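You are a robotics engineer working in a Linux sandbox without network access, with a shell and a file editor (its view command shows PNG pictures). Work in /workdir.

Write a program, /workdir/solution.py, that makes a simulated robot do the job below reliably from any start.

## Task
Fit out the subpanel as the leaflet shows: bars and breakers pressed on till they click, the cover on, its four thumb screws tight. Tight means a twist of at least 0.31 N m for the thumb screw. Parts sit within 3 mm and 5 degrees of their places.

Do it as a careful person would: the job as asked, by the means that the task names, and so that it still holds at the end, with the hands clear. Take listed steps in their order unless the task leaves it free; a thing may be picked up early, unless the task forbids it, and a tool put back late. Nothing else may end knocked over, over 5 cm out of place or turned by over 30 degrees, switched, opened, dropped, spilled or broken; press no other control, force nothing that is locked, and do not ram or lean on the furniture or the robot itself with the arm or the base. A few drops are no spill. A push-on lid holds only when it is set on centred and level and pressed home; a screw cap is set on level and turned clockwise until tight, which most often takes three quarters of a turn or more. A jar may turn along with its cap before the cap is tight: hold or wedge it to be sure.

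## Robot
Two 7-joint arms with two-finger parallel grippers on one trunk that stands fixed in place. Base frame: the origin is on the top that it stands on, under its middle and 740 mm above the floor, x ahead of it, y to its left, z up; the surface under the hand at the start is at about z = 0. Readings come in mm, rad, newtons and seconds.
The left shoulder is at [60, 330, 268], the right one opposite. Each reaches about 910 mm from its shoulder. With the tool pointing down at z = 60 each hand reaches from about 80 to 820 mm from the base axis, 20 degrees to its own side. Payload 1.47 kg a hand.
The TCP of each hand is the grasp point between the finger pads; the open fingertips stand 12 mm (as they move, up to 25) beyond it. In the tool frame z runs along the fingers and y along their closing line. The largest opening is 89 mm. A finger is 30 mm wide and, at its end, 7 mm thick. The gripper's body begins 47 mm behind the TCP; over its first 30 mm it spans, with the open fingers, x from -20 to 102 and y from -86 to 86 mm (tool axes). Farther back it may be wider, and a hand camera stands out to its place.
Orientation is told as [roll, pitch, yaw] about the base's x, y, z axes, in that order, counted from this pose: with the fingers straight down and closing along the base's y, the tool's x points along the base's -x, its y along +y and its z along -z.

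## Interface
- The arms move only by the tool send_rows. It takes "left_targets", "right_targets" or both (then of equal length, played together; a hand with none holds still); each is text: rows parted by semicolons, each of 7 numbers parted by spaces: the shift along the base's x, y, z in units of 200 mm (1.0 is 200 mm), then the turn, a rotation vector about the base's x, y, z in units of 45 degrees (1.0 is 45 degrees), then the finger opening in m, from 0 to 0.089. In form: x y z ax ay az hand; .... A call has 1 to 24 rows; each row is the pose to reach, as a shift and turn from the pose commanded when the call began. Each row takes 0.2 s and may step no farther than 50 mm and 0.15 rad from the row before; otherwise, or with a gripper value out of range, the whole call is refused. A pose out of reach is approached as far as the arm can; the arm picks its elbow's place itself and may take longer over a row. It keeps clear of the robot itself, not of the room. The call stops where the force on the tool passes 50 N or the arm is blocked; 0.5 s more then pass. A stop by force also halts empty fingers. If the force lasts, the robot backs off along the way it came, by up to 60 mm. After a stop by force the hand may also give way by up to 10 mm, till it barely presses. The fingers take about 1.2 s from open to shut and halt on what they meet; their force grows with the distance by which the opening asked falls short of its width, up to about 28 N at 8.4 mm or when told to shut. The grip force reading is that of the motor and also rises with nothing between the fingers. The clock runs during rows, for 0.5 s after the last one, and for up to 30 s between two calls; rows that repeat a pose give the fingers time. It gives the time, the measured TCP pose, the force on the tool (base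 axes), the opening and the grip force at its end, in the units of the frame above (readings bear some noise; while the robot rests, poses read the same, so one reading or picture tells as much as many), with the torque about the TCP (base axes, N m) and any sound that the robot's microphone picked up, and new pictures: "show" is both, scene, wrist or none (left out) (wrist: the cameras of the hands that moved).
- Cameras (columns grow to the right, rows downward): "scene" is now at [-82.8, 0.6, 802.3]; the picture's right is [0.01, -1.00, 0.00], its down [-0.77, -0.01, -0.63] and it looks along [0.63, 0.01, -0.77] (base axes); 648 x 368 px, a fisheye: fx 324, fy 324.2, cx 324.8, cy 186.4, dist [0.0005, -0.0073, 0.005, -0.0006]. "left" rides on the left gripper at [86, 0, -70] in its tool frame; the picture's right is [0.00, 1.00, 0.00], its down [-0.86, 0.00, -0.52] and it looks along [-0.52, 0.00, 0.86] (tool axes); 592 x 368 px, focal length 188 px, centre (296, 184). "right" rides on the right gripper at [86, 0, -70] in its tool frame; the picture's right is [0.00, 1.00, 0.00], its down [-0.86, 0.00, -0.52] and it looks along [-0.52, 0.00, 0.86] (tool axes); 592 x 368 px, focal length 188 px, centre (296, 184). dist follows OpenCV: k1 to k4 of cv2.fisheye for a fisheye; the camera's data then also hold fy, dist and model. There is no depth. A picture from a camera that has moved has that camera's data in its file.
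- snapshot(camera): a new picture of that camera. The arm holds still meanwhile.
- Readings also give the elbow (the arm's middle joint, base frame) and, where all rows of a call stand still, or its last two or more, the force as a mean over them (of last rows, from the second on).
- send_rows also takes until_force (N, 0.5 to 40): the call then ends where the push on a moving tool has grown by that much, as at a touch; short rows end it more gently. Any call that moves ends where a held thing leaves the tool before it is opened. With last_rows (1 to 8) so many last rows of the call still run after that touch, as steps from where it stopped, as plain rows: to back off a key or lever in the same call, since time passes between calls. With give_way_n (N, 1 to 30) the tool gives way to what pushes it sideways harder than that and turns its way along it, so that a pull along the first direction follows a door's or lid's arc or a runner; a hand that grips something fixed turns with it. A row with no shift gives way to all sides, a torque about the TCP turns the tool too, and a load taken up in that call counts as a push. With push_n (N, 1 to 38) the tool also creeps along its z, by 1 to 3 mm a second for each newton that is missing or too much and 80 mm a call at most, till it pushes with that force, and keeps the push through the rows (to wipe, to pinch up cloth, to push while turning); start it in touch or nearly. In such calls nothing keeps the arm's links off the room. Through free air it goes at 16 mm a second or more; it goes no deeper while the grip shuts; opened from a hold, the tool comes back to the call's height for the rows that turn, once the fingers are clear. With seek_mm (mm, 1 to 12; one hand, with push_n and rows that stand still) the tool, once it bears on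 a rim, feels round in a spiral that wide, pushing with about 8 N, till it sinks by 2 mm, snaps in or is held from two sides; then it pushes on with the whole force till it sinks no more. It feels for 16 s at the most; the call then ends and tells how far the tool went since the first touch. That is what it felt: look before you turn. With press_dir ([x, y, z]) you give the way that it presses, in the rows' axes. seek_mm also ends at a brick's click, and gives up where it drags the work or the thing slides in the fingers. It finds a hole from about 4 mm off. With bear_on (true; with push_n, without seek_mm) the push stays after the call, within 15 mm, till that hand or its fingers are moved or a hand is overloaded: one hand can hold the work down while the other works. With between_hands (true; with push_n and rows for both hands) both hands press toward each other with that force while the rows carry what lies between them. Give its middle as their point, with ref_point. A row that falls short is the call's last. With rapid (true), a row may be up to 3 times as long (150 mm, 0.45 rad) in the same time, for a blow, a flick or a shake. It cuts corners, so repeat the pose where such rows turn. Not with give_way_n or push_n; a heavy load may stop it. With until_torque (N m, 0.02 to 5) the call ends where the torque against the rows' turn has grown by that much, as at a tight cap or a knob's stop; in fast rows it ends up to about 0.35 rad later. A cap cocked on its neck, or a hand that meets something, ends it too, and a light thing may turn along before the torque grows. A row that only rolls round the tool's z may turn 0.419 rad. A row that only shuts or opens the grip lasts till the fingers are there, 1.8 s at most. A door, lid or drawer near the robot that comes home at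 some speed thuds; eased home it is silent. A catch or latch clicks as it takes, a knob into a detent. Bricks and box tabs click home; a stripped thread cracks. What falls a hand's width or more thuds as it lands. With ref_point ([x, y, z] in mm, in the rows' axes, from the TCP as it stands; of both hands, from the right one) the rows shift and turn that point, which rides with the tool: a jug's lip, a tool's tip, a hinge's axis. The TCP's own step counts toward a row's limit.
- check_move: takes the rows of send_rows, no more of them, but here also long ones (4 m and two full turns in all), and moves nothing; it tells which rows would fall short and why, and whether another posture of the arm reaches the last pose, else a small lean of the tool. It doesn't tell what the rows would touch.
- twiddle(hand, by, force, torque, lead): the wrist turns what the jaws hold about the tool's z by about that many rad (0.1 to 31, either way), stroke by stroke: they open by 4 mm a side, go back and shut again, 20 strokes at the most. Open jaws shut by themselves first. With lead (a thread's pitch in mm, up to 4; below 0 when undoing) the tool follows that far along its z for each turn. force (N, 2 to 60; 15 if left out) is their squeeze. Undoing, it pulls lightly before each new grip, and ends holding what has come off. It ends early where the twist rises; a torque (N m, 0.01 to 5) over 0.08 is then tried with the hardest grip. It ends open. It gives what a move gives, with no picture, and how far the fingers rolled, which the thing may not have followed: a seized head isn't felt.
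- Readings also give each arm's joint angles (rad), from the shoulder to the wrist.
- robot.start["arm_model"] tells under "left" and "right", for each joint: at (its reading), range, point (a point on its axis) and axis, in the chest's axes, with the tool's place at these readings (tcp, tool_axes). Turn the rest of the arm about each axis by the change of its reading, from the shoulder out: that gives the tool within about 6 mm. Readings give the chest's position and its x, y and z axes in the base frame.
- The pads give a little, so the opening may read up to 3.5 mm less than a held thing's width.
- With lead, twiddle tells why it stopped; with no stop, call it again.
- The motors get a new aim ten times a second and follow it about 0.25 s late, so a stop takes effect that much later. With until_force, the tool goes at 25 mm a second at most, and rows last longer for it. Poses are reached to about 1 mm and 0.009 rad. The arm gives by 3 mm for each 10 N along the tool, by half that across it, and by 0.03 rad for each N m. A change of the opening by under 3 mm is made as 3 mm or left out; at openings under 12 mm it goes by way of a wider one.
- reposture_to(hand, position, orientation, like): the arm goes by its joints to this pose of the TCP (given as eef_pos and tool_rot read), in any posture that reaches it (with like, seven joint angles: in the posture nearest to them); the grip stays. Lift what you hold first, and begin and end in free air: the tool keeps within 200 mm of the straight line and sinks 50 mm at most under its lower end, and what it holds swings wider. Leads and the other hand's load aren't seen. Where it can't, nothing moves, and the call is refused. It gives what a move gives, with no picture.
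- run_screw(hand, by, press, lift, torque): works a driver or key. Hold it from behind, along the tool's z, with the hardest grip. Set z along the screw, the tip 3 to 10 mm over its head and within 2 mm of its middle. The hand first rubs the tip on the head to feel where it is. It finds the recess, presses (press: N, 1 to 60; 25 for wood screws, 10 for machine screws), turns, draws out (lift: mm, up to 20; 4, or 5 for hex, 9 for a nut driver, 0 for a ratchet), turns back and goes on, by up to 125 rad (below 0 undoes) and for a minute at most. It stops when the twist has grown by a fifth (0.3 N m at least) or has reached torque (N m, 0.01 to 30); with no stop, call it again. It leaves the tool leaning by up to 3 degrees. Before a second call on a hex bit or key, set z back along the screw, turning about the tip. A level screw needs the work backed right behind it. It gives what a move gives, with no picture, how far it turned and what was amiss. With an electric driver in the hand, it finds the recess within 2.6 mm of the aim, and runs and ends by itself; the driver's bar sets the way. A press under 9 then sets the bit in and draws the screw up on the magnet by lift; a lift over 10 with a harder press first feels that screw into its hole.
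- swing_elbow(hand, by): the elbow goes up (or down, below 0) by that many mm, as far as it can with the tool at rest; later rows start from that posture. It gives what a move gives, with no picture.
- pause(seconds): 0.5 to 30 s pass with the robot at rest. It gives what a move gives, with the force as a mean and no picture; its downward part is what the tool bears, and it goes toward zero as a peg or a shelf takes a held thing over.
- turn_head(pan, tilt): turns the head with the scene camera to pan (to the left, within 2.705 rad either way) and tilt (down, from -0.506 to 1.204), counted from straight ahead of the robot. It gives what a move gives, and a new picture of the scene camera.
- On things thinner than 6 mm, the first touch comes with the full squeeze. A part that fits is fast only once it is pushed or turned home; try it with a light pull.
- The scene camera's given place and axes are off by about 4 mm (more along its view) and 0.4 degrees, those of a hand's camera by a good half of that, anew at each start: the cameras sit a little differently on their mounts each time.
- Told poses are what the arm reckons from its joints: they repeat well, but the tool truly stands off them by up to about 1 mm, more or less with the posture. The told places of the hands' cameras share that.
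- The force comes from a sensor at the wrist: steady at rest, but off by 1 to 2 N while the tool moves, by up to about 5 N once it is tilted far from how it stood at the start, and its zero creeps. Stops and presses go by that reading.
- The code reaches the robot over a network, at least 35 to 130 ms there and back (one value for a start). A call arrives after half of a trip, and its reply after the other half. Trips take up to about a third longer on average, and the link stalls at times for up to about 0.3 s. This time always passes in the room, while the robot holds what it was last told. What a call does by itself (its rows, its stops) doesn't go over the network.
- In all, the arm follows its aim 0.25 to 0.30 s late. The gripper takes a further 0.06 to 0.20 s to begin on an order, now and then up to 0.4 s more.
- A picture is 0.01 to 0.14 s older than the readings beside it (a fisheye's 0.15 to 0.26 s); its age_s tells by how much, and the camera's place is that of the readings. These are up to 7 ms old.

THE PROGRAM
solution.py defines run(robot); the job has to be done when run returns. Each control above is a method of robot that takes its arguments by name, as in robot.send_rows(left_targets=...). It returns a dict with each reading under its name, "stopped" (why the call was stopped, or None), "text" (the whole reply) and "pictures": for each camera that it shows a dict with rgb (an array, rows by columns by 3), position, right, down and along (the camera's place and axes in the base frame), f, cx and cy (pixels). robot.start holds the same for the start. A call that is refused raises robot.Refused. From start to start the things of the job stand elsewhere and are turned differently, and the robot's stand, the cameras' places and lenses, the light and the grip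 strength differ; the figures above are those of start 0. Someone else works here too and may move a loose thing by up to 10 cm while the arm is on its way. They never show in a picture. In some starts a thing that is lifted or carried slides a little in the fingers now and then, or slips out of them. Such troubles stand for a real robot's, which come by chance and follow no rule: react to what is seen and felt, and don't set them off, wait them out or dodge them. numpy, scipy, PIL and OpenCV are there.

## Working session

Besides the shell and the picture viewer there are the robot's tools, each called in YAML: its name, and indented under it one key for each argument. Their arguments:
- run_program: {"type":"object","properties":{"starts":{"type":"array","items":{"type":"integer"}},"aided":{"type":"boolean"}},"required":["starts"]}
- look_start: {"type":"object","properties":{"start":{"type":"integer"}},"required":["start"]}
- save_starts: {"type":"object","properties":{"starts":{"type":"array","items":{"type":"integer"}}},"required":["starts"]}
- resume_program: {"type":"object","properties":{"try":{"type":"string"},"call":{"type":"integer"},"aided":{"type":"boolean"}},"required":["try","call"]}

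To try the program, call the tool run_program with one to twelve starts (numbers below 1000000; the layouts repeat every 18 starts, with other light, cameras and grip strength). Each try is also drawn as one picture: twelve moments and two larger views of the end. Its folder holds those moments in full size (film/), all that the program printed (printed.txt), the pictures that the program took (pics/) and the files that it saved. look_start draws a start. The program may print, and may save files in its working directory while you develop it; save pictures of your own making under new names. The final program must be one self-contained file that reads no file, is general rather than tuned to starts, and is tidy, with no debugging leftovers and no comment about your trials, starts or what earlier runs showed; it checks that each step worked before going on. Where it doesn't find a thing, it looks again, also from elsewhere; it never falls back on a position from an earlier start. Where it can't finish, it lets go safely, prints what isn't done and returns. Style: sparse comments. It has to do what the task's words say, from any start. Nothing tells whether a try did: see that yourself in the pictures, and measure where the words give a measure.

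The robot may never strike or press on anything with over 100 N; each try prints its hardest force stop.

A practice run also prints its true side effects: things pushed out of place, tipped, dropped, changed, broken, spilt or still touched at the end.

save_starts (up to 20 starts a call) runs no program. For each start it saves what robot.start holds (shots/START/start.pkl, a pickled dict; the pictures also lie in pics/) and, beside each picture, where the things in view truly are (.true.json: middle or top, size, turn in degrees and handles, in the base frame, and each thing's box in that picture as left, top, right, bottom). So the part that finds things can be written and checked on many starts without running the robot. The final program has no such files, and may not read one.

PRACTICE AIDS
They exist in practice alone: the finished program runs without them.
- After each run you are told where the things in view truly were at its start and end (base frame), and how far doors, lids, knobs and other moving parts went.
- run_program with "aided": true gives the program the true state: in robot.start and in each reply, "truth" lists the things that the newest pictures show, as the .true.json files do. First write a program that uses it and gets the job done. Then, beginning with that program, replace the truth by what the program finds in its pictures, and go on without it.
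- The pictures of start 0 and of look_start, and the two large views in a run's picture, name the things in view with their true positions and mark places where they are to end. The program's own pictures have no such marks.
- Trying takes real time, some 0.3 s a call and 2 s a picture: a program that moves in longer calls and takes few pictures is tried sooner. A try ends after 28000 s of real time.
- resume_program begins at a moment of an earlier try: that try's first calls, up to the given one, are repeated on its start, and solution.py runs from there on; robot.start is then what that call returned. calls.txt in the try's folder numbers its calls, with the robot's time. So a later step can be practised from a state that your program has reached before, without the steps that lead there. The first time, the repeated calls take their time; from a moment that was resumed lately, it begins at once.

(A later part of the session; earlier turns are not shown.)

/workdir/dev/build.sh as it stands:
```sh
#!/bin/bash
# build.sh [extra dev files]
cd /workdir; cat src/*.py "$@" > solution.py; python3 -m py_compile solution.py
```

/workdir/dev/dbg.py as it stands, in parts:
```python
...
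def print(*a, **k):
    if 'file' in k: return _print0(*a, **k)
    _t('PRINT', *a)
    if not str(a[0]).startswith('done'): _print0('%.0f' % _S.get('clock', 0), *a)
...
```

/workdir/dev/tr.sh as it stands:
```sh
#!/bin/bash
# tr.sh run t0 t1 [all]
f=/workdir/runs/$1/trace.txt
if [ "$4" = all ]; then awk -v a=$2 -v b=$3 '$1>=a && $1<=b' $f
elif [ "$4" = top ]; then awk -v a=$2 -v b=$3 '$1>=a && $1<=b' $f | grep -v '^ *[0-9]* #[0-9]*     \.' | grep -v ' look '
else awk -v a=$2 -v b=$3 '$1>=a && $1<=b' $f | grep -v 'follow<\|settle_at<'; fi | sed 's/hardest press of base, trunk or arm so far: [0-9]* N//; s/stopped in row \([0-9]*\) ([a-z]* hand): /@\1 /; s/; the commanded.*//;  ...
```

View /workdir/v/m.png

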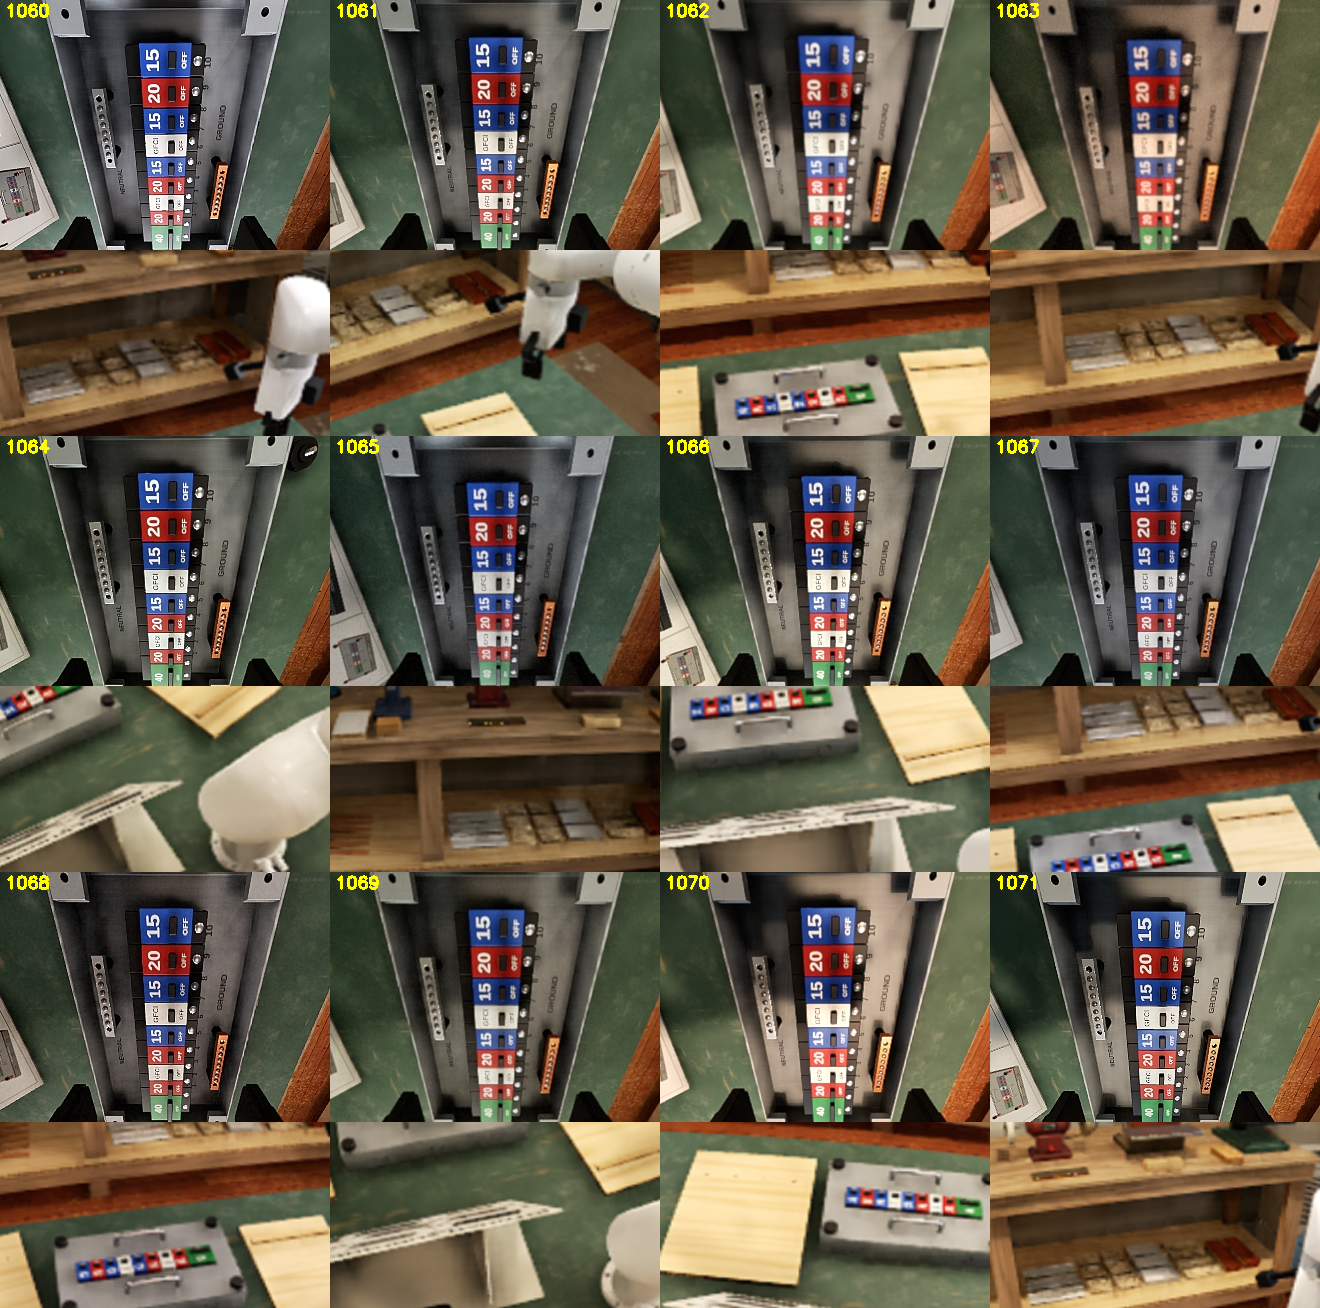

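View /workdir/runs/050_start1070/film.png

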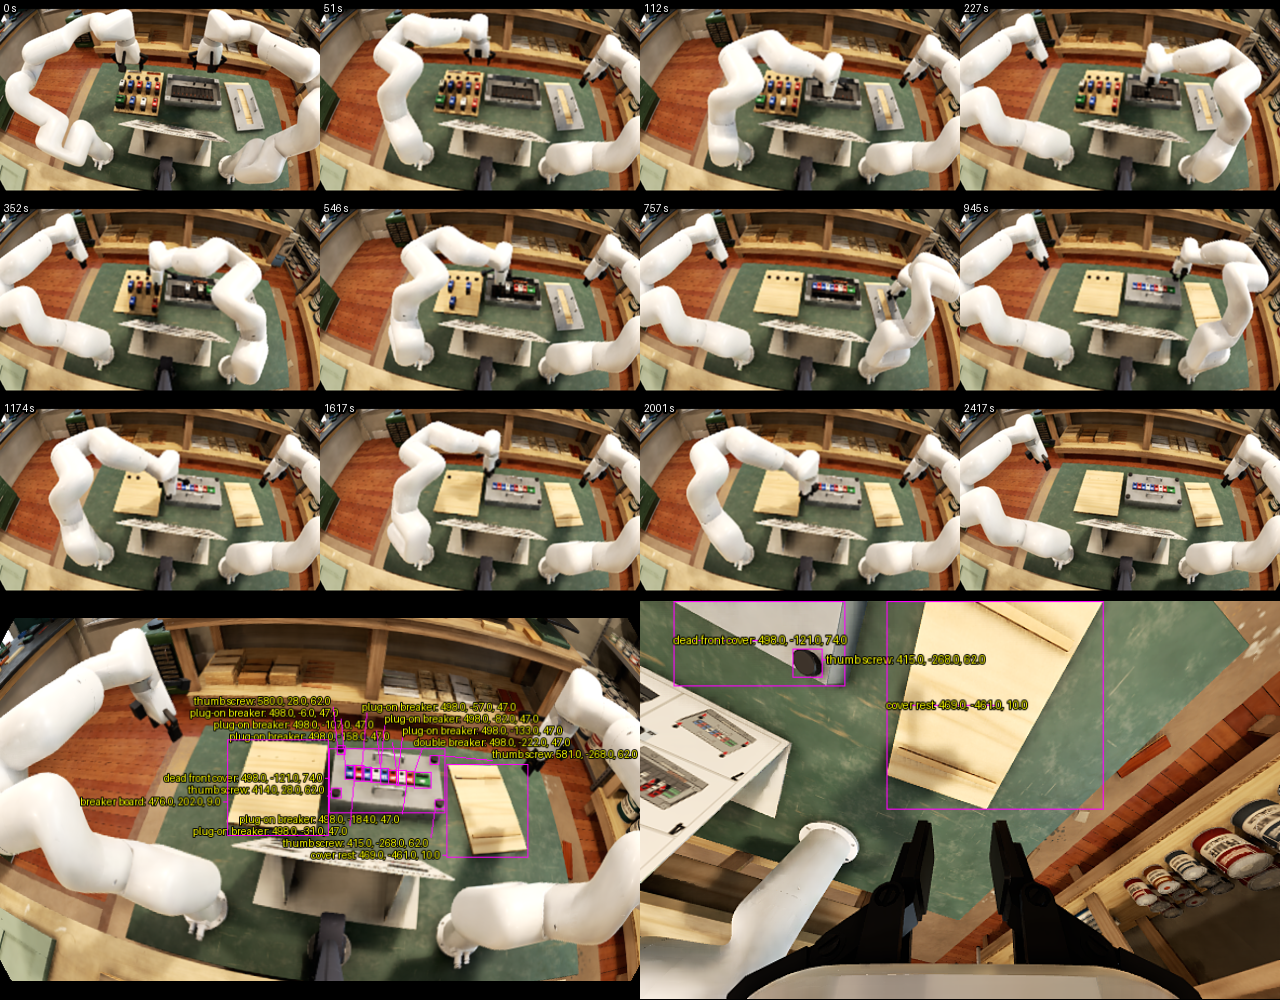

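```bash
cd /workdir && dev/build.sh dev/dbg.py
```

```text
(no output)
```

run_program:
  starts: [1066,1067]
  aided: true

```text
start 1066: the program ran to its end; ended at 2090 s after 803 calls; force stops 0; side effects: none; picture: runs/051_start1066/film.png
truly, at the start (base frame, mm): dead front cover middle [465.0, -386.0, 38.0], turned -175.0 degrees; double breaker middle [403.0, 393.0, 51.0], turned 90.0 degrees; plug-on breaker middle [518.0, 197.0, 51.0], turned 90.0 degrees; plug-on breaker middle [518.0, 413.0, 51.0], turned 90.0 degrees; plug-on breaker middle [403.0, 197.0, 51.0], turned 90.0 degrees; plug-on breaker middle [518.0, 251.0, 51.0], turned 90.0 degrees; plug-on breaker middle [403.0, 260.0, 51.0], turned 90.0 degrees; plug-on breaker middle [518.0, 359.0, 51.0], turned 90.0 degrees; plug-on breaker middle [518.0, 305.0, 51.0], turned 90.0 degrees; plug-on breaker middle [403.0, 323.0, 51.0], turned 90.0 degrees; neutral bar middle [654.0, 430.0, 24.0], turned -102.0 degrees; ground bar middle [655.0, 241.0, 24.0], turned 90.0 degrees; thumb screw middle [598.0, 159.0, 12.0], turned 180.0 degrees; thumb screw middle [603.0, 275.0, 21.0], turned 90.0 degrees; thumb screw middle [689.0, 313.0, 14.0], turned -11.0 degrees; thumb screw middle [603.0, 395.0, 21.0], turned 90.0 degrees
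truly, at the end (base frame, mm): dead front cover middle [498.0, -20.0, 74.0], turned -90.0 degrees; double breaker middle [498.0, -121.0, 47.0], turned 90.0 degrees; plug-on breaker middle [498.0, -83.0, 47.0], turned 90.0 degrees; plug-on breaker middle [498.0, -58.0, 47.0], turned 90.0 degrees; plug-on breaker middle [498.0, -33.0, 47.0], turned 90.0 degrees; plug-on breaker middle [498.0, -7.0, 47.0], turned 90.0 degrees; plug-on breaker middle [498.0, 18.0, 47.0], turned 90.0 degrees; plug-on breaker middle [498.0, 94.0, 47.0], turned 90.0 degrees; plug-on breaker middle [498.0, 69.0, 47.0], turned 90.0 degrees; plug-on breaker middle [498.0, 44.0, 47.0], turned 90.0 degrees; thumb screw middle [581.0, -168.0, 62.0], turned 11.0 degrees; thumb screw middle [415.0, -168.0, 62.0], turned -14.0 degrees; thumb screw middle [581.0, 128.0, 62.0], turned -97.0 degrees; thumb screw middle [415.0, 128.0, 62.0], turned 118.0 degrees; cover rest middle [485.0, -338.0, 10.0], turned 97.0 degrees; breaker board middle [513.0, 305.0, 9.0], turned 90.0 degrees
1721 screw: it slipped out of the fingers; trying again
end 2090.2 calls 803 pics 119 cpu 176

start 1067: the program ran to its end; ended at 1940 s after 747 calls; force stops 0; side effects: none; picture: runs/051_start1067/film.png
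truly, at the start (base frame, mm): dead front cover middle [509.0, -512.0, 38.0], turned 118.0 degrees; double breaker middle [403.0, 293.0, 51.0], turned 90.0 degrees; plug-on breaker middle [518.0, 97.0, 51.0], turned 90.0 degrees; plug-on breaker middle [518.0, 313.0, 51.0], turned 90.0 degrees; plug-on breaker middle [403.0, 97.0, 51.0], turned 90.0 degrees; plug-on breaker middle [518.0, 151.0, 51.0], turned 90.0 degrees; plug-on breaker middle [403.0, 160.0, 51.0], turned 90.0 degrees; plug-on breaker middle [518.0, 259.0, 51.0], turned 90.0 degrees; plug-on breaker middle [518.0, 205.0, 51.0], turned 90.0 degrees; plug-on breaker middle [403.0, 223.0, 51.0], turned 90.0 degrees; neutral bar middle [655.0, 269.0, 24.0], turned 90.0 degrees; ground bar middle [674.0, 161.0, 24.0], turned -57.0 degrees; thumb screw middle [603.0, 115.0, 21.0], turned 90.0 degrees; thumb screw middle [600.0, 62.0, 12.0], turned -1.0 degrees; thumb screw middle [603.0, 235.0, 21.0], turned 90.0 degrees; thumb screw middle [603.0, 391.0, 14.0], turned -54.0 degrees
truly, at the end (base frame, mm): dead front cover middle [497.0, -121.0, 74.0], turned 90.0 degrees; double breaker middle [497.0, -222.0, 47.0], turned 90.0 degrees; plug-on breaker middle [497.0, -184.0, 47.0], turned 90.0 degrees; plug-on breaker middle [497.0, -158.0, 47.0], turned 90.0 degrees; plug-on breaker middle [497.0, -133.0, 47.0], turned 90.0 degrees; plug-on breaker middle [498.0, -108.0, 47.0], turned 90.0 degrees; plug-on breaker middle [498.0, -82.0, 47.0], turned 90.0 degrees; plug-on breaker middle [498.0, -6.0, 47.0], turned 90.0 degrees; plug-on breaker middle [498.0, -31.0, 47.0], turned 90.0 degrees; plug-on breaker middle [498.0, -57.0, 47.0], turned 90.0 degrees; thumb screw middle [580.0, -268.0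, 62.0], turned -90.0 degrees; thumb screw middle [414.0, -268.0, 62.0], turned -14.0 degrees; thumb screw middle [581.0, 28.0, 62.0], turned -3.0 degrees; thumb screw middle [415.0, 28.0, 62.0], turned 15.0 degrees; cover rest middle [503.0, -436.0, 10.0], turned 87.0 degrees; breaker board middle [512.0, 206.0, 9.0], turned 90.0 degrees
1051 screw: the fingers met something; trying again
end 1939.8 calls 747 pics 100 cpu 87
```

```bash
cd /workdir && dev/build.sh && md5sum solution.py dev/solution_050.py; for r in 051_start1066 051_start1067; do echo $r; grep " press<" runs/$r/trace.txt | python3 -c "
import sys,re
m=[]
for l in sys.stdin:
    f=re.search(r'F \[(.*?)\]',l).group(1).split(); m.append((round(sum(float(x)**2 for x in f)**.5),l.split()[0]))
print(sorted(m)[-6:])"; done; dev/tr.sh 051_start1067 1020 1075 all | cut -c1-185 | head -30
```

```text
37ff25392e46396305285f4cb34b376d  solution.py
37ff25392e46396305285f4cb34b376d  dev/solution_050.py
051_start1066
[(24, '481'), (26, '374'), (26, '626'), (27, '424'), (27, '576'), (30, '576')]
051_start1067
[(24, '603'), (25, '413'), (26, '219'), (27, '320'), (27, '368'), (28, '604')]
1020 #475  l grip<travel<view_from<close_views [597.2 62.5 129.9] ln [0 0] yaw 150 F [ 0 -0.3 -0.5] op 88.9 J [ 44 32 -22 92 13 59 -12]
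1020 #476 look 66 l view_from<close_views<inspect<refind
1022 #477  l swing<travel<view_from<close_views [597.3 62 129.6] ln [0 0] yaw -120 F [ 0 -0.1 -0.5] op 88.9 J [ 43 32 -21 92 13 58 78]
1022 #478 look 67 l view_from<close_views<inspect<refind
1022 #478 found screw 2 [('0.48', '[600.3 76.4 12.3] tilt 90 yaw -90.8')] cpu 2
1029 #479  l swing<travel<view_from<close_views [597 62.1 129.8] ln [ 0 0] yaw 30 F [-0.4 0.2 -0.5] op 88.9 J [ 41 31 -17 92 11 58 -130]
1029 #480 look 68 l view_from<close_views<inspect<refind
1035 #481  l swing<travel<view_from<close_views [597.3 62.3 130.5] ln [0 0] yaw -60 F [-0.2 0 -0.5] op 88.9 J [ 44 32 -22 92 14 59 138]
1035 #482 look 69 l view_from<close_views<inspect<refind
1035 #482 found screw 4 [('0.48', '[599.9 76.3 12.3] tilt 90 yaw -90.5')] cpu 3
1035 #482 INSPECT screw [424 92.4 68 ] -> [599.9 76.3 12.3] tilt 90 yaw -90.5 cpu 10
1035 #482 PLAN screw [599.9 76.3 12.3] tilt 90 yaw -90.5 -> [473.4 232.1 30.3] tilt 90 yaw 137.8 left cost 208 w 25 op 37 rel 35 g [-18.3 0 13.5] leans 0 0 cpu 2.3
1042 #483  l swing<travel<pick<bring_nearer [599.8 62.8 128.2] ln [0 0] yaw -91 F [-0.1 0 -0.4] op 88.9 J [ 43 32 -21 91 13 59 108]
1043 #484  l grip<travel<pick<bring_nearer [599.9 62.9 128 ] ln [0 0] yaw -91 F [-0.1 0 -0.6] op 37.7 J [ 43 32 -21 91 13 59 108]
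1046 #485  l ease_to<travel<pick<bring_nearer [599.4 62.8 76 ] ln [0 0] yaw -91 F [ 0 0.2 -0.3] op 37.2 J [ 42 37 -19 94 15 52 107]
1046 #486 look 70 l pick<bring_nearer
1046 #486 fit pick d [0.2 0.2 0 ] turn [ 0 0 0] m 0.41
1047 #487  l swing<pick<bring_nearer [600.2 62.9 72.8] ln [0 0] yaw -91 F [-0.1 0 -0.4] op 37.7 J [ 44 37 -21 94 16 52 106]
1051 #488  l ease_to<pick<bring_nearer [600.5 63.1 42.6] ln [0 0] yaw -91 F [-0.2 0.4 0.8] T [ 0 10 10] op 37.7 @19 TOUCH
1051 #488 PRINT screw: the fingers met something; trying again
1051 #488 LET GO
1053 #489  l rise<let_go [599.3 63.7 128.4] ln [0 0] yaw -91 F [ 0 0 -0.7] op 37.7 J [ 44 33 -23 91 14 59 107]
1055 #490  l swing<travel<view_from<refind_box [ 475.9 -120.2 240 ] ln [0 0] yaw 180 F [-0.1 0.1 -0.6] op 37.7 J [ 61 29 -19 77 10 75 41]
1056 #491  l grip<travel<view_from<refind_box [ 476.1 -120.1 239.8] ln [0 0] yaw 180 F [ 0.1 0.1 -0.6] op 88.9 J [ 61 29 -19 77 10 75 41]
1056 #492 look 71 l view_from<refind_box
1056 #492 fit track_box d [76.9 74.8 0 ] turn [ 0 0 16.1] m 0.87
1060 #493  l swing<travel<view_from<close_views [599.9 61.4 130.4] ln [0 0] yaw 180 F [ 0 0 -0.4] op 88.9 J [ 43 33 -21 91 13 59 19]
1060 #494 look 72 l view_from<close_views<inspect<refind
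1063 #495  l swing<travel<view_from<close_views [599.6 62 130.2] ln [0 0] yaw -90 F [-0.2 0 -0.4] op 88.9 J [ 44 33 -21 91 14 59 108]
1063 #496 look 73 l view_from<close_views<inspect<refind
```

```bash
cd /workdir && python3 - <<'E'
import numpy as np
for r in ['050_start1067']:
    L=[l.split() for l in open(f'runs/{r}/calls.txt')]
    t=[float(l[1]) for l in L]; d=np.diff([0]+t)
    s=''
    for i,l in enumerate(L):
        c={'send_rows':'.','reposture_to':'r','snapshot':'P','twiddle':'T'}.get(l[3],'?')
        if i%50==0: s+=f'\n{i+1}:'
        s+=c if c!='T' else f'T{d[i]:.0f}'
    print(s)
E
grep -h "too hard" runs/0[34]*/trace.txt runs/051*/trace.txt | cut -c1-260 | tail -5; grep -c "too hard" runs/0[345]*/trace.txt | grep -v ":0" | head
```

```text
1:.r.rrrPrrPrPrPrPrPrrPrPrPrPrPrPrPrPrPrPrPrPr..Pr..
51:..r.Pr....r........r.PrPr..Pr....r.Pr....r........
101:.r.Pr....r.Pr.....r........r.Pr....r.Pr.....r.....
151:...rr.Pr....r.Pr.....r........r.Pr....r.Pr....r...
201:.....r.Pr....r.Pr....r........rr.Pr....r.Pr.....r.
251:......r.Pr....r.Pr....r........r.Pr....r.Pr....r..
301:......r.Pr....r.Pr.....r.........rr.PrPrPr..Pr....
351:..P.rPrPrPrPPr....r.PrPrr.PrPr..Pr....r.Pr......rr
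401:.Pr.......r.Pr......r..Pr.T8.T8.T8.T8.T8.T8.T8.T8.T8.T8.T8.T8.
451:T8.T8.T8.T16..r.PrPrPrPrPrr.PrPrPrPr..Pr....r.Pr....r.P
501:rPrr..Pr....rr.Pr.....rr..Pr.T8.T8.T8.T8.T8.T8.T8.T8.T8.T8.T8
551:.T8.T8.T8.T8.T8.T13..r.Prr.PrPr..Pr....r.Pr.......r..Pr.T8
601:.T8.T8.T8.T8.T8.T8.T8.T8.T8.T8.T8.T8.T8.T8.T17..r.PrPrPrPrPrr..Pr.
651:...rr.Pr....rr.PrPrr..Pr....r.Pr.....rr..Pr.T8.T8.T8.
701:T8.T8.T8.T8.T8.T8.T8.T8.T8.T8.T8.T8.T8.T13..r.Pr
1622 #658     . l tighten [577.9  28.8  90.8] ln [-1.  0.] yaw -165 F [1.2 0.3 0.5] T [  0. 180.  10.] op 37.4 fingers rolled: 1.047 strokes: 3 stopped: it turns too hard, or the strokes slip, at about 0.35 N m J [28 33  2 94 -1 52 45]
1672 #679     . l tighten [580.   75.5  91. ] ln [-0.  0.] yaw -161 F [-0.3 -0.2  0.4] T [ 30. -60.  10.] op 36.8 fingers rolled: 1.047 strokes: 3 stopped: it turns too hard, or the strokes slip, at about 0.35 N m J [ 25  30   1 100  -1  50  45]
1684 #693     . l tighten [581.1  27.   91.5] ln [-0. -0.] yaw -159 F [-0.3 -0.7 -0.4] T [ 90. -60. -10.] op 37.6 fingers rolled: 1.047 strokes: 3 stopped: it turns too hard, or the strokes slip, at about 0.37 N m J [30 34  1 94  0 53 51]
1031 #491     . r tighten [ 581.5 -268.    90. ] ln [-0.  0.] yaw -122 F [ 0.  -0.4 -0.2] T [ 30. -10.  20.] op 36.5 fingers rolled: 1.047 strokes: 3 stopped: it turns too hard, or the strokes slip, at about 0.35 N m J [ -2  21  10 114  -5  45 -47]
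1945 #755     . l tighten [413.8  27.9  91.3] ln [-0. -0.] yaw -169 F [-1.6  1.8 -0.9] T [-240. -210.   20.] op 37.8 fingers rolled: 1.047 strokes: 3 stopped: it turns too hard, or the strokes slip, at about 0.37 N m J [ 28  11  13 128  -3  41  54]
runs/035_start161/trace.txt:1
runs/035_start173/trace.txt:1
runs/035_start174/trace.txt:1
runs/035_start175/trace.txt:1
runs/035_start176/trace.txt:1
runs/035_start177/trace.txt:1
runs/040_start1004/trace.txt:1
runs/040_start1009/trace.txt:1
runs/040_start203/trace.txt:2
runs/043_start206/trace.txt:2
```

```bash
cd /workdir && cat > solution.py <<'E'
def run(robot):
    print(" | ".join(l[:150] for l in robot.start["text"].splitlines() if any(k in l for k in ("stop", "ft_force", "eef_pos", "heard", "hardest"))))
E
sed -n 318,336p runs/050_start1067/calls.txt | tr '\n' ';'
```

```text
318 592.0 s reposture_to;319 593.9 s send_rows;320 598.1 s send_rows;321 602.5 s send_rows;322 603.7 s send_rows;323 604.7 s send_rows;324 607.2 s reposture_to;325 608.8 s send_rows;326 610.2 s send_rows;327 613.9 s send_rows;328 614.7 s send_rows;329 615.5 s send_rows;330 616.3 s send_rows;331 617.1 s send_rows;332 618.1 s send_rows;333 618.9 s send_rows;334 621.3 s reposture_to;335 623.8 s reposture_to;336 626.5 s send_rows;
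```

resume_program:
  try: "050_start1067"
  call: 332

```text
start 1067: the program ran to its end; ended at 618 s after 0 calls; force stops 0; side effects: none; picture: runs/052_start1067/film.png
truly, at the start (base frame, mm): dead front cover middle [509.0, -512.0, 38.0], turned 118.0 degrees; double breaker middle [403.0, 293.0, 51.0], turned 90.0 degrees; plug-on breaker middle [518.0, 97.0, 51.0], turned 90.0 degrees; plug-on breaker middle [518.0, 313.0, 51.0], turned 90.0 degrees; plug-on breaker middle [403.0, 97.0, 51.0], turned 90.0 degrees; plug-on breaker middle [518.0, 151.0, 51.0], turned 90.0 degrees; plug-on breaker middle [403.0, 160.0, 51.0], turned 90.0 degrees; plug-on breaker middle [518.0, 259.0, 51.0], turned 90.0 degrees; plug-on breaker middle [518.0, 205.0, 51.0], turned 90.0 degrees; plug-on breaker middle [403.0, 223.0, 51.0], turned 90.0 degrees; neutral bar middle [655.0, 269.0, 24.0], turned 90.0 degrees; ground bar middle [674.0, 161.0, 24.0], turned -57.0 degrees; thumb screw middle [603.0, 115.0, 21.0], turned 90.0 degrees; thumb screw middle [600.0, 62.0, 12.0], turned -1.0 degrees; thumb screw middle [603.0, 235.0, 21.0], turned 90.0 degrees; thumb screw middle [603.0, 391.0, 14.0], turned -54.0 degrees
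truly, at the end (base frame, mm): dead front cover middle [509.0, -512.0, 38.0], turned 118.0 degrees; double breaker middle [498.0, -222.0, 47.0], turned 90.0 degrees; plug-on breaker middle [498.0, -184.0, 47.0], turned 90.0 degrees; plug-on breaker middle [498.0, -158.0, 47.0], turned 90.0 degrees; plug-on breaker middle [498.0, -133.0, 47.0], turned 90.0 degrees; plug-on breaker middle [498.0, -107.0, 47.0], turned 90.0 degrees; plug-on breaker middle [498.0, -82.0, 47.0], turned 90.0 degrees; plug-on breaker middle [498.0, -6.0, 47.0], turned 90.0 degrees; plug-on breaker middle [498.0, -31.0, 47.0], turned 90.0 degrees; plug-on breaker middle [498.0, -57.0, 47.0], turned 90.0 degrees; neutral bar middle [426.0, -75.0, 36.0], turned -90.0 degrees; ground bar middle [572.0, -165.0, 36.0], turned -90.0 degrees; thumb screw middle [603.0, 115.0, 21.0], turned 90.0 degrees; thumb screw middle [600.0, 62.0, 12.0], turned -1.0 degrees; thumb screw middle [603.0, 235.0, 21.0], turned 90.0 degrees; thumb screw middle [603.0, 391.0, 14.0], turned -54.0 degrees
left_eef_pos: [473.5, -0.8, 106.0] | left_ft_force: [-0.3, -0.5, -0.2] | right_eef_pos: [420.0, -469.6, 280.3] | right_ft_force: [-0.1, 0.4, 0.6]
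```

resume_program:
  try: "050_start1067"
  call: 520

```text
start 1067: the program ran to its end; ended at 1136 s after 0 calls; force stops 0; side effects: panel cover is still touched; cover screw1 is still touched; picture: runs/053_start1067/film.png
truly, at the start (base frame, mm): dead front cover middle [509.0, -512.0, 38.0], turned 118.0 degrees; double breaker middle [403.0, 293.0, 51.0], turned 90.0 degrees; plug-on breaker middle [518.0, 97.0, 51.0], turned 90.0 degrees; plug-on breaker middle [518.0, 313.0, 51.0], turned 90.0 degrees; plug-on breaker middle [403.0, 97.0, 51.0], turned 90.0 degrees; plug-on breaker middle [518.0, 151.0, 51.0], turned 90.0 degrees; plug-on breaker middle [403.0, 160.0, 51.0], turned 90.0 degrees; plug-on breaker middle [518.0, 259.0, 51.0], turned 90.0 degrees; plug-on breaker middle [518.0, 205.0, 51.0], turned 90.0 degrees; plug-on breaker middle [403.0, 223.0, 51.0], turned 90.0 degrees; neutral bar middle [655.0, 269.0, 24.0], turned 90.0 degrees; ground bar middle [674.0, 161.0, 24.0], turned -57.0 degrees; thumb screw middle [603.0, 115.0, 21.0], turned 90.0 degrees; thumb screw middle [600.0, 62.0, 12.0], turned -1.0 degrees; thumb screw middle [603.0, 235.0, 21.0], turned 90.0 degrees; thumb screw middle [603.0, 391.0, 14.0], turned -54.0 degrees
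truly, at the end (base frame, mm): dead front cover middle [496.0, -120.0, 74.0], turned 90.0 degrees; double breaker middle [496.0, -222.0, 47.0], turned 89.0 degrees; plug-on breaker middle [497.0, -183.0, 47.0], turned 90.0 degrees; plug-on breaker middle [497.0, -158.0, 47.0], turned 90.0 degrees; plug-on breaker middle [497.0, -133.0, 47.0], turned 90.0 degrees; plug-on breaker middle [497.0, -107.0, 47.0], turned 90.0 degrees; plug-on breaker middle [497.0, -82.0, 47.0], turned 90.0 degrees; plug-on breaker middle [498.0, -6.0, 47.0], turned 90.0 degrees; plug-on breaker middle [498.0, -31.0, 47.0], turned 90.0 degrees; plug-on breaker middle [497.0, -56.0, 47.0], turned 90.0 degrees; neutral bar middle [425.0, -74.0, 36.0], turned -90.0 degrees; ground bar middle [571.0, -165.0, 36.0], turned -90.0 degrees; thumb screw middle [579.0, -269.0, 62.0], turned -70.0 degrees; thumb screw middle [413.0, -267.0, 65.0], turned 12.0 degrees; subpanel box middle [497.0, -120.0, 28.0], turned 90.0 degrees; cover rest middle [503.0, -436.0, 10.0], turned 87.0 degrees
left_eef_pos: [413.9, -250.5, 88.5] | left_ft_force: [0.7, 0.0, 0.3] | right_eef_pos: [419.7, -469.9, 280.5] | right_ft_force: [-0.3, 0.5, 0.5] | stopped in row 2 (left hand): it sank and bears again, or is held from two sides; the commanded pose is now the measured one
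```

resume_program:
  try: "050_start1067"
  call: 644

```text
start 1067: the program ran to its end; ended at 1630 s after 0 calls; force stops 0; side effects: none; picture: runs/054_start1067/film.png
truly, at the start (base frame, mm): dead front cover middle [509.0, -512.0, 38.0], turned 118.0 degrees; double breaker middle [403.0, 293.0, 51.0], turned 90.0 degrees; plug-on breaker middle [518.0, 97.0, 51.0], turned 90.0 degrees; plug-on breaker middle [518.0, 313.0, 51.0], turned 90.0 degrees; plug-on breaker middle [403.0, 97.0, 51.0], turned 90.0 degrees; plug-on breaker middle [518.0, 151.0, 51.0], turned 90.0 degrees; plug-on breaker middle [403.0, 160.0, 51.0], turned 90.0 degrees; plug-on breaker middle [518.0, 259.0, 51.0], turned 90.0 degrees; plug-on breaker middle [518.0, 205.0, 51.0], turned 90.0 degrees; plug-on breaker middle [403.0, 223.0, 51.0], turned 90.0 degrees; neutral bar middle [655.0, 269.0, 24.0], turned 90.0 degrees; ground bar middle [674.0, 161.0, 24.0], turned -57.0 degrees; thumb screw middle [603.0, 115.0, 21.0], turned 90.0 degrees; thumb screw middle [600.0, 62.0, 12.0], turned -1.0 degrees; thumb screw middle [603.0, 235.0, 21.0], turned 90.0 degrees; thumb screw middle [603.0, 391.0, 14.0], turned -54.0 degrees
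truly, at the end (base frame, mm): dead front cover middle [496.0, -120.0, 74.0], turned 90.0 degrees; double breaker middle [496.0, -222.0, 47.0], turned 89.0 degrees; plug-on breaker middle [496.0, -184.0, 47.0], turned 90.0 degrees; plug-on breaker middle [497.0, -158.0, 47.0], turned 90.0 degrees; plug-on breaker middle [497.0, -133.0, 47.0], turned 90.0 degrees; plug-on breaker middle [497.0, -107.0, 47.0], turned 90.0 degrees; plug-on breaker middle [497.0, -82.0, 47.0], turned 90.0 degrees; plug-on breaker middle [498.0, -6.0, 47.0], turned 90.0 degrees; plug-on breaker middle [497.0, -31.0, 47.0], turned 90.0 degrees; plug-on breaker middle [497.0, -57.0, 47.0], turned 90.0 degrees; thumb screw middle [579.0, -269.0, 62.0], turned -70.0 degrees; thumb screw middle [413.0, -267.0, 62.0], turned -12.0 degrees; thumb screw middle [581.0, 27.0, 62.0], turned -81.0 degrees; thumb screw middle [603.0, 391.0, 14.0], turned -54.0 degrees; breaker board middle [513.0, 205.0, 9.0], turned 90.0 degrees; cover rest middle [503.0, -436.0, 10.0], turned 87.0 degrees
left_eef_pos: [596.0, 381.5, 146.5] | left_ft_force: [-0.1, 0.0, -0.3] | right_eef_pos: [419.8, -469.9, 280.0] | right_ft_force: [0.2, 1.0, 1.1]
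```

resume_program:
  try: "050_start1067"
  call: 733

```text
start 1067: the program ran to its end; ended at 1938 s after 0 calls; force stops 1, the hardest at 50 N; side effects: none; picture: runs/055_start1067/film.png
truly, at the start (base frame, mm): dead front cover middle [509.0, -512.0, 38.0], turned 118.0 degrees; double breaker middle [403.0, 293.0, 51.0], turned 90.0 degrees; plug-on breaker middle [518.0, 97.0, 51.0], turned 90.0 degrees; plug-on breaker middle [518.0, 313.0, 51.0], turned 90.0 degrees; plug-on breaker middle [403.0, 97.0, 51.0], turned 90.0 degrees; plug-on breaker middle [518.0, 151.0, 51.0], turned 90.0 degrees; plug-on breaker middle [403.0, 160.0, 51.0], turned 90.0 degrees; plug-on breaker middle [518.0, 259.0, 51.0], turned 90.0 degrees; plug-on breaker middle [518.0, 205.0, 51.0], turned 90.0 degrees; plug-on breaker middle [403.0, 223.0, 51.0], turned 90.0 degrees; neutral bar middle [655.0, 269.0, 24.0], turned 90.0 degrees; ground bar middle [674.0, 161.0, 24.0], turned -57.0 degrees; thumb screw middle [603.0, 115.0, 21.0], turned 90.0 degrees; thumb screw middle [600.0, 62.0, 12.0], turned -1.0 degrees; thumb screw middle [603.0, 235.0, 21.0], turned 90.0 degrees; thumb screw middle [603.0, 391.0, 14.0], turned -54.0 degrees
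truly, at the end (base frame, mm): dead front cover middle [496.0, -120.0, 74.0], turned 90.0 degrees; double breaker middle [496.0, -222.0, 47.0], turned 89.0 degrees; plug-on breaker middle [496.0, -183.0, 47.0], turned 90.0 degrees; plug-on breaker middle [497.0, -158.0, 47.0], turned 90.0 degrees; plug-on breaker middle [497.0, -133.0, 47.0], turned 90.0 degrees; plug-on breaker middle [497.0, -107.0, 47.0], turned 90.0 degrees; plug-on breaker middle [497.0, -82.0, 47.0], turned 90.0 degrees; plug-on breaker middle [498.0, -6.0, 47.0], turned 90.0 degrees; plug-on breaker middle [497.0, -31.0, 47.0], turned 90.0 degrees; plug-on breaker middle [497.0, -56.0, 47.0], turned 90.0 degrees; thumb screw middle [413.0, -267.0, 62.0], turned -12.0 degrees; thumb screw middle [581.0, 28.0, 62.0], turned -80.0 degrees; thumb screw middle [415.0, 29.0, 62.0], turned 2.0 degrees; cover rest middle [503.0, -436.0, 10.0], turned 87.0 degrees; breaker board middle [513.0, 205.0, 9.0], turned 90.0 degrees; subpanel box middle [497.0, -120.0, 28.0], turned 90.0 degrees
left_eef_pos: [419.7, 470.3, 280.1] | left_ft_force: [-0.1, -0.1, -0.4] | right_eef_pos: [419.9, -469.7, 279.9] | right_ft_force: [0.0, 1.3, 0.6] | stops so far: 1, the hardest at 50 N
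```

```bash
cd /workdir && sed -n 644,696p runs/050_start1067/calls.txt | awk '{printf "%s:%.1f:%s ", $1,$2-p,substr($4,1,4); p=$2}'
```

```text
644:1629.7:repo 645:2.8:repo 646:1.8:send 647:2.6:send 648:0.0:snap 649:0.9:repo 650:5.0:send 651:1.4:send 652:2.6:send 653:2.2:send 654:2.8:repo 655:2.9:repo 656:3.0:send 657:0.1:snap 658:0.9:repo 659:1.8:send 660:2.6:send 661:1.2:send 662:1.4:send 663:1.2:repo 664:1.3:repo 665:1.8:send 666:0.1:snap 667:2.6:repo 668:0.0:snap 669:3.5:repo 670:1.4:repo 671:1.6:send 672:2.8:send 673:0.1:snap 674:0.8:repo 675:5.1:send 676:1.3:send 677:2.6:send 678:2.2:send 679:4.5:repo 680:2.0:send 681:0.1:snap 682:0.8:repo 683:1.2:send 684:2.8:send 685:17.3:send 686:1.6:send 687:1.0:send 688:2.8:repo 689:2.8:repo 690:1.3:send 691:1.0:send 692:0.1:snap 693:0.8:repo 694:3.6:send 695:7.6:twid 696:3.2:send 
```

resume_program:
  try: "050_start1067"
  call: 685

```text
start 1067: the program ran to its end; ended at 1723 s after 0 calls; force stops 1, the hardest at 50 N; side effects: panel cover is still touched; cover screw3 is still touched; picture: runs/056_start1067/film.png
truly, at the start (base frame, mm): dead front cover middle [509.0, -512.0, 38.0], turned 118.0 degrees; double breaker middle [403.0, 293.0, 51.0], turned 90.0 degrees; plug-on breaker middle [518.0, 97.0, 51.0], turned 90.0 degrees; plug-on breaker middle [518.0, 313.0, 51.0], turned 90.0 degrees; plug-on breaker middle [403.0, 97.0, 51.0], turned 90.0 degrees; plug-on breaker middle [518.0, 151.0, 51.0], turned 90.0 degrees; plug-on breaker middle [403.0, 160.0, 51.0], turned 90.0 degrees; plug-on breaker middle [518.0, 259.0, 51.0], turned 90.0 degrees; plug-on breaker middle [518.0, 205.0, 51.0], turned 90.0 degrees; plug-on breaker middle [403.0, 223.0, 51.0],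 turned 90.0 degrees; neutral bar middle [655.0, 269.0, 24.0], turned 90.0 degrees; ground bar middle [674.0, 161.0, 24.0], turned -57.0 degrees; thumb screw middle [603.0, 115.0, 21.0], turned 90.0 degrees; thumb screw middle [600.0, 62.0, 12.0], turned -1.0 degrees; thumb screw middle [603.0, 235.0, 21.0], turned 90.0 degrees; thumb screw middle [603.0, 391.0, 14.0], turned -54.0 degrees
truly, at the end (base frame, mm): dead front cover middle [496.0, -120.0, 74.0], turned 90.0 degrees; double breaker middle [496.0, -222.0, 47.0], turned 89.0 degrees; plug-on breaker middle [496.0, -183.0, 47.0], turned 90.0 degrees; plug-on breaker middle [497.0, -158.0, 47.0], turned 90.0 degrees; plug-on breaker middle [497.0, -133.0, 47.0], turned 90.0 degrees; plug-on breaker middle [497.0, -107.0, 47.0], turned 90.0 degrees; plug-on breaker middle [497.0, -82.0, 47.0], turned 90.0 degrees; plug-on breaker middle [498.0, -6.0, 47.0], turned 90.0 degrees; plug-on breaker middle [497.0, -31.0, 47.0], turned 90.0 degrees; plug-on breaker middle [497.0, -56.0, 47.0], turned 90.0 degrees; thumb screw middle [413.0, -267.0, 62.0], turned -12.0 degrees; thumb screw middle [581.0, 28.0, 62.0], turned -81.0 degrees; thumb screw middle [415.0, 28.0, 66.0], turned 42.0 degrees; subpanel box middle [497.0, -120.0, 28.0], turned 90.0 degrees; breaker board middle [513.0, 205.0, 9.0], turned 90.0 degrees; subpanel leaflet middle [183.0, 0.0, 133.0], turned 88.0 degrees
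left_eef_pos: [419.1, 44.7, 88.5] | left_ft_force: [2.2, 1.1, 3.8] | right_eef_pos: [419.8, -470.0, 279.8] | right_ft_force: [0.0, 1.1, 0.9] | stops so far: 1, the hardest at 50 N
```

```bash
cd /workdir && dev/build.sh && md5sum solution.py dev/solution_050.py
```

```text
37ff25392e46396305285f4cb34b376d  solution.py
37ff25392e46396305285f4cb34b376d  dev/solution_050.py
```

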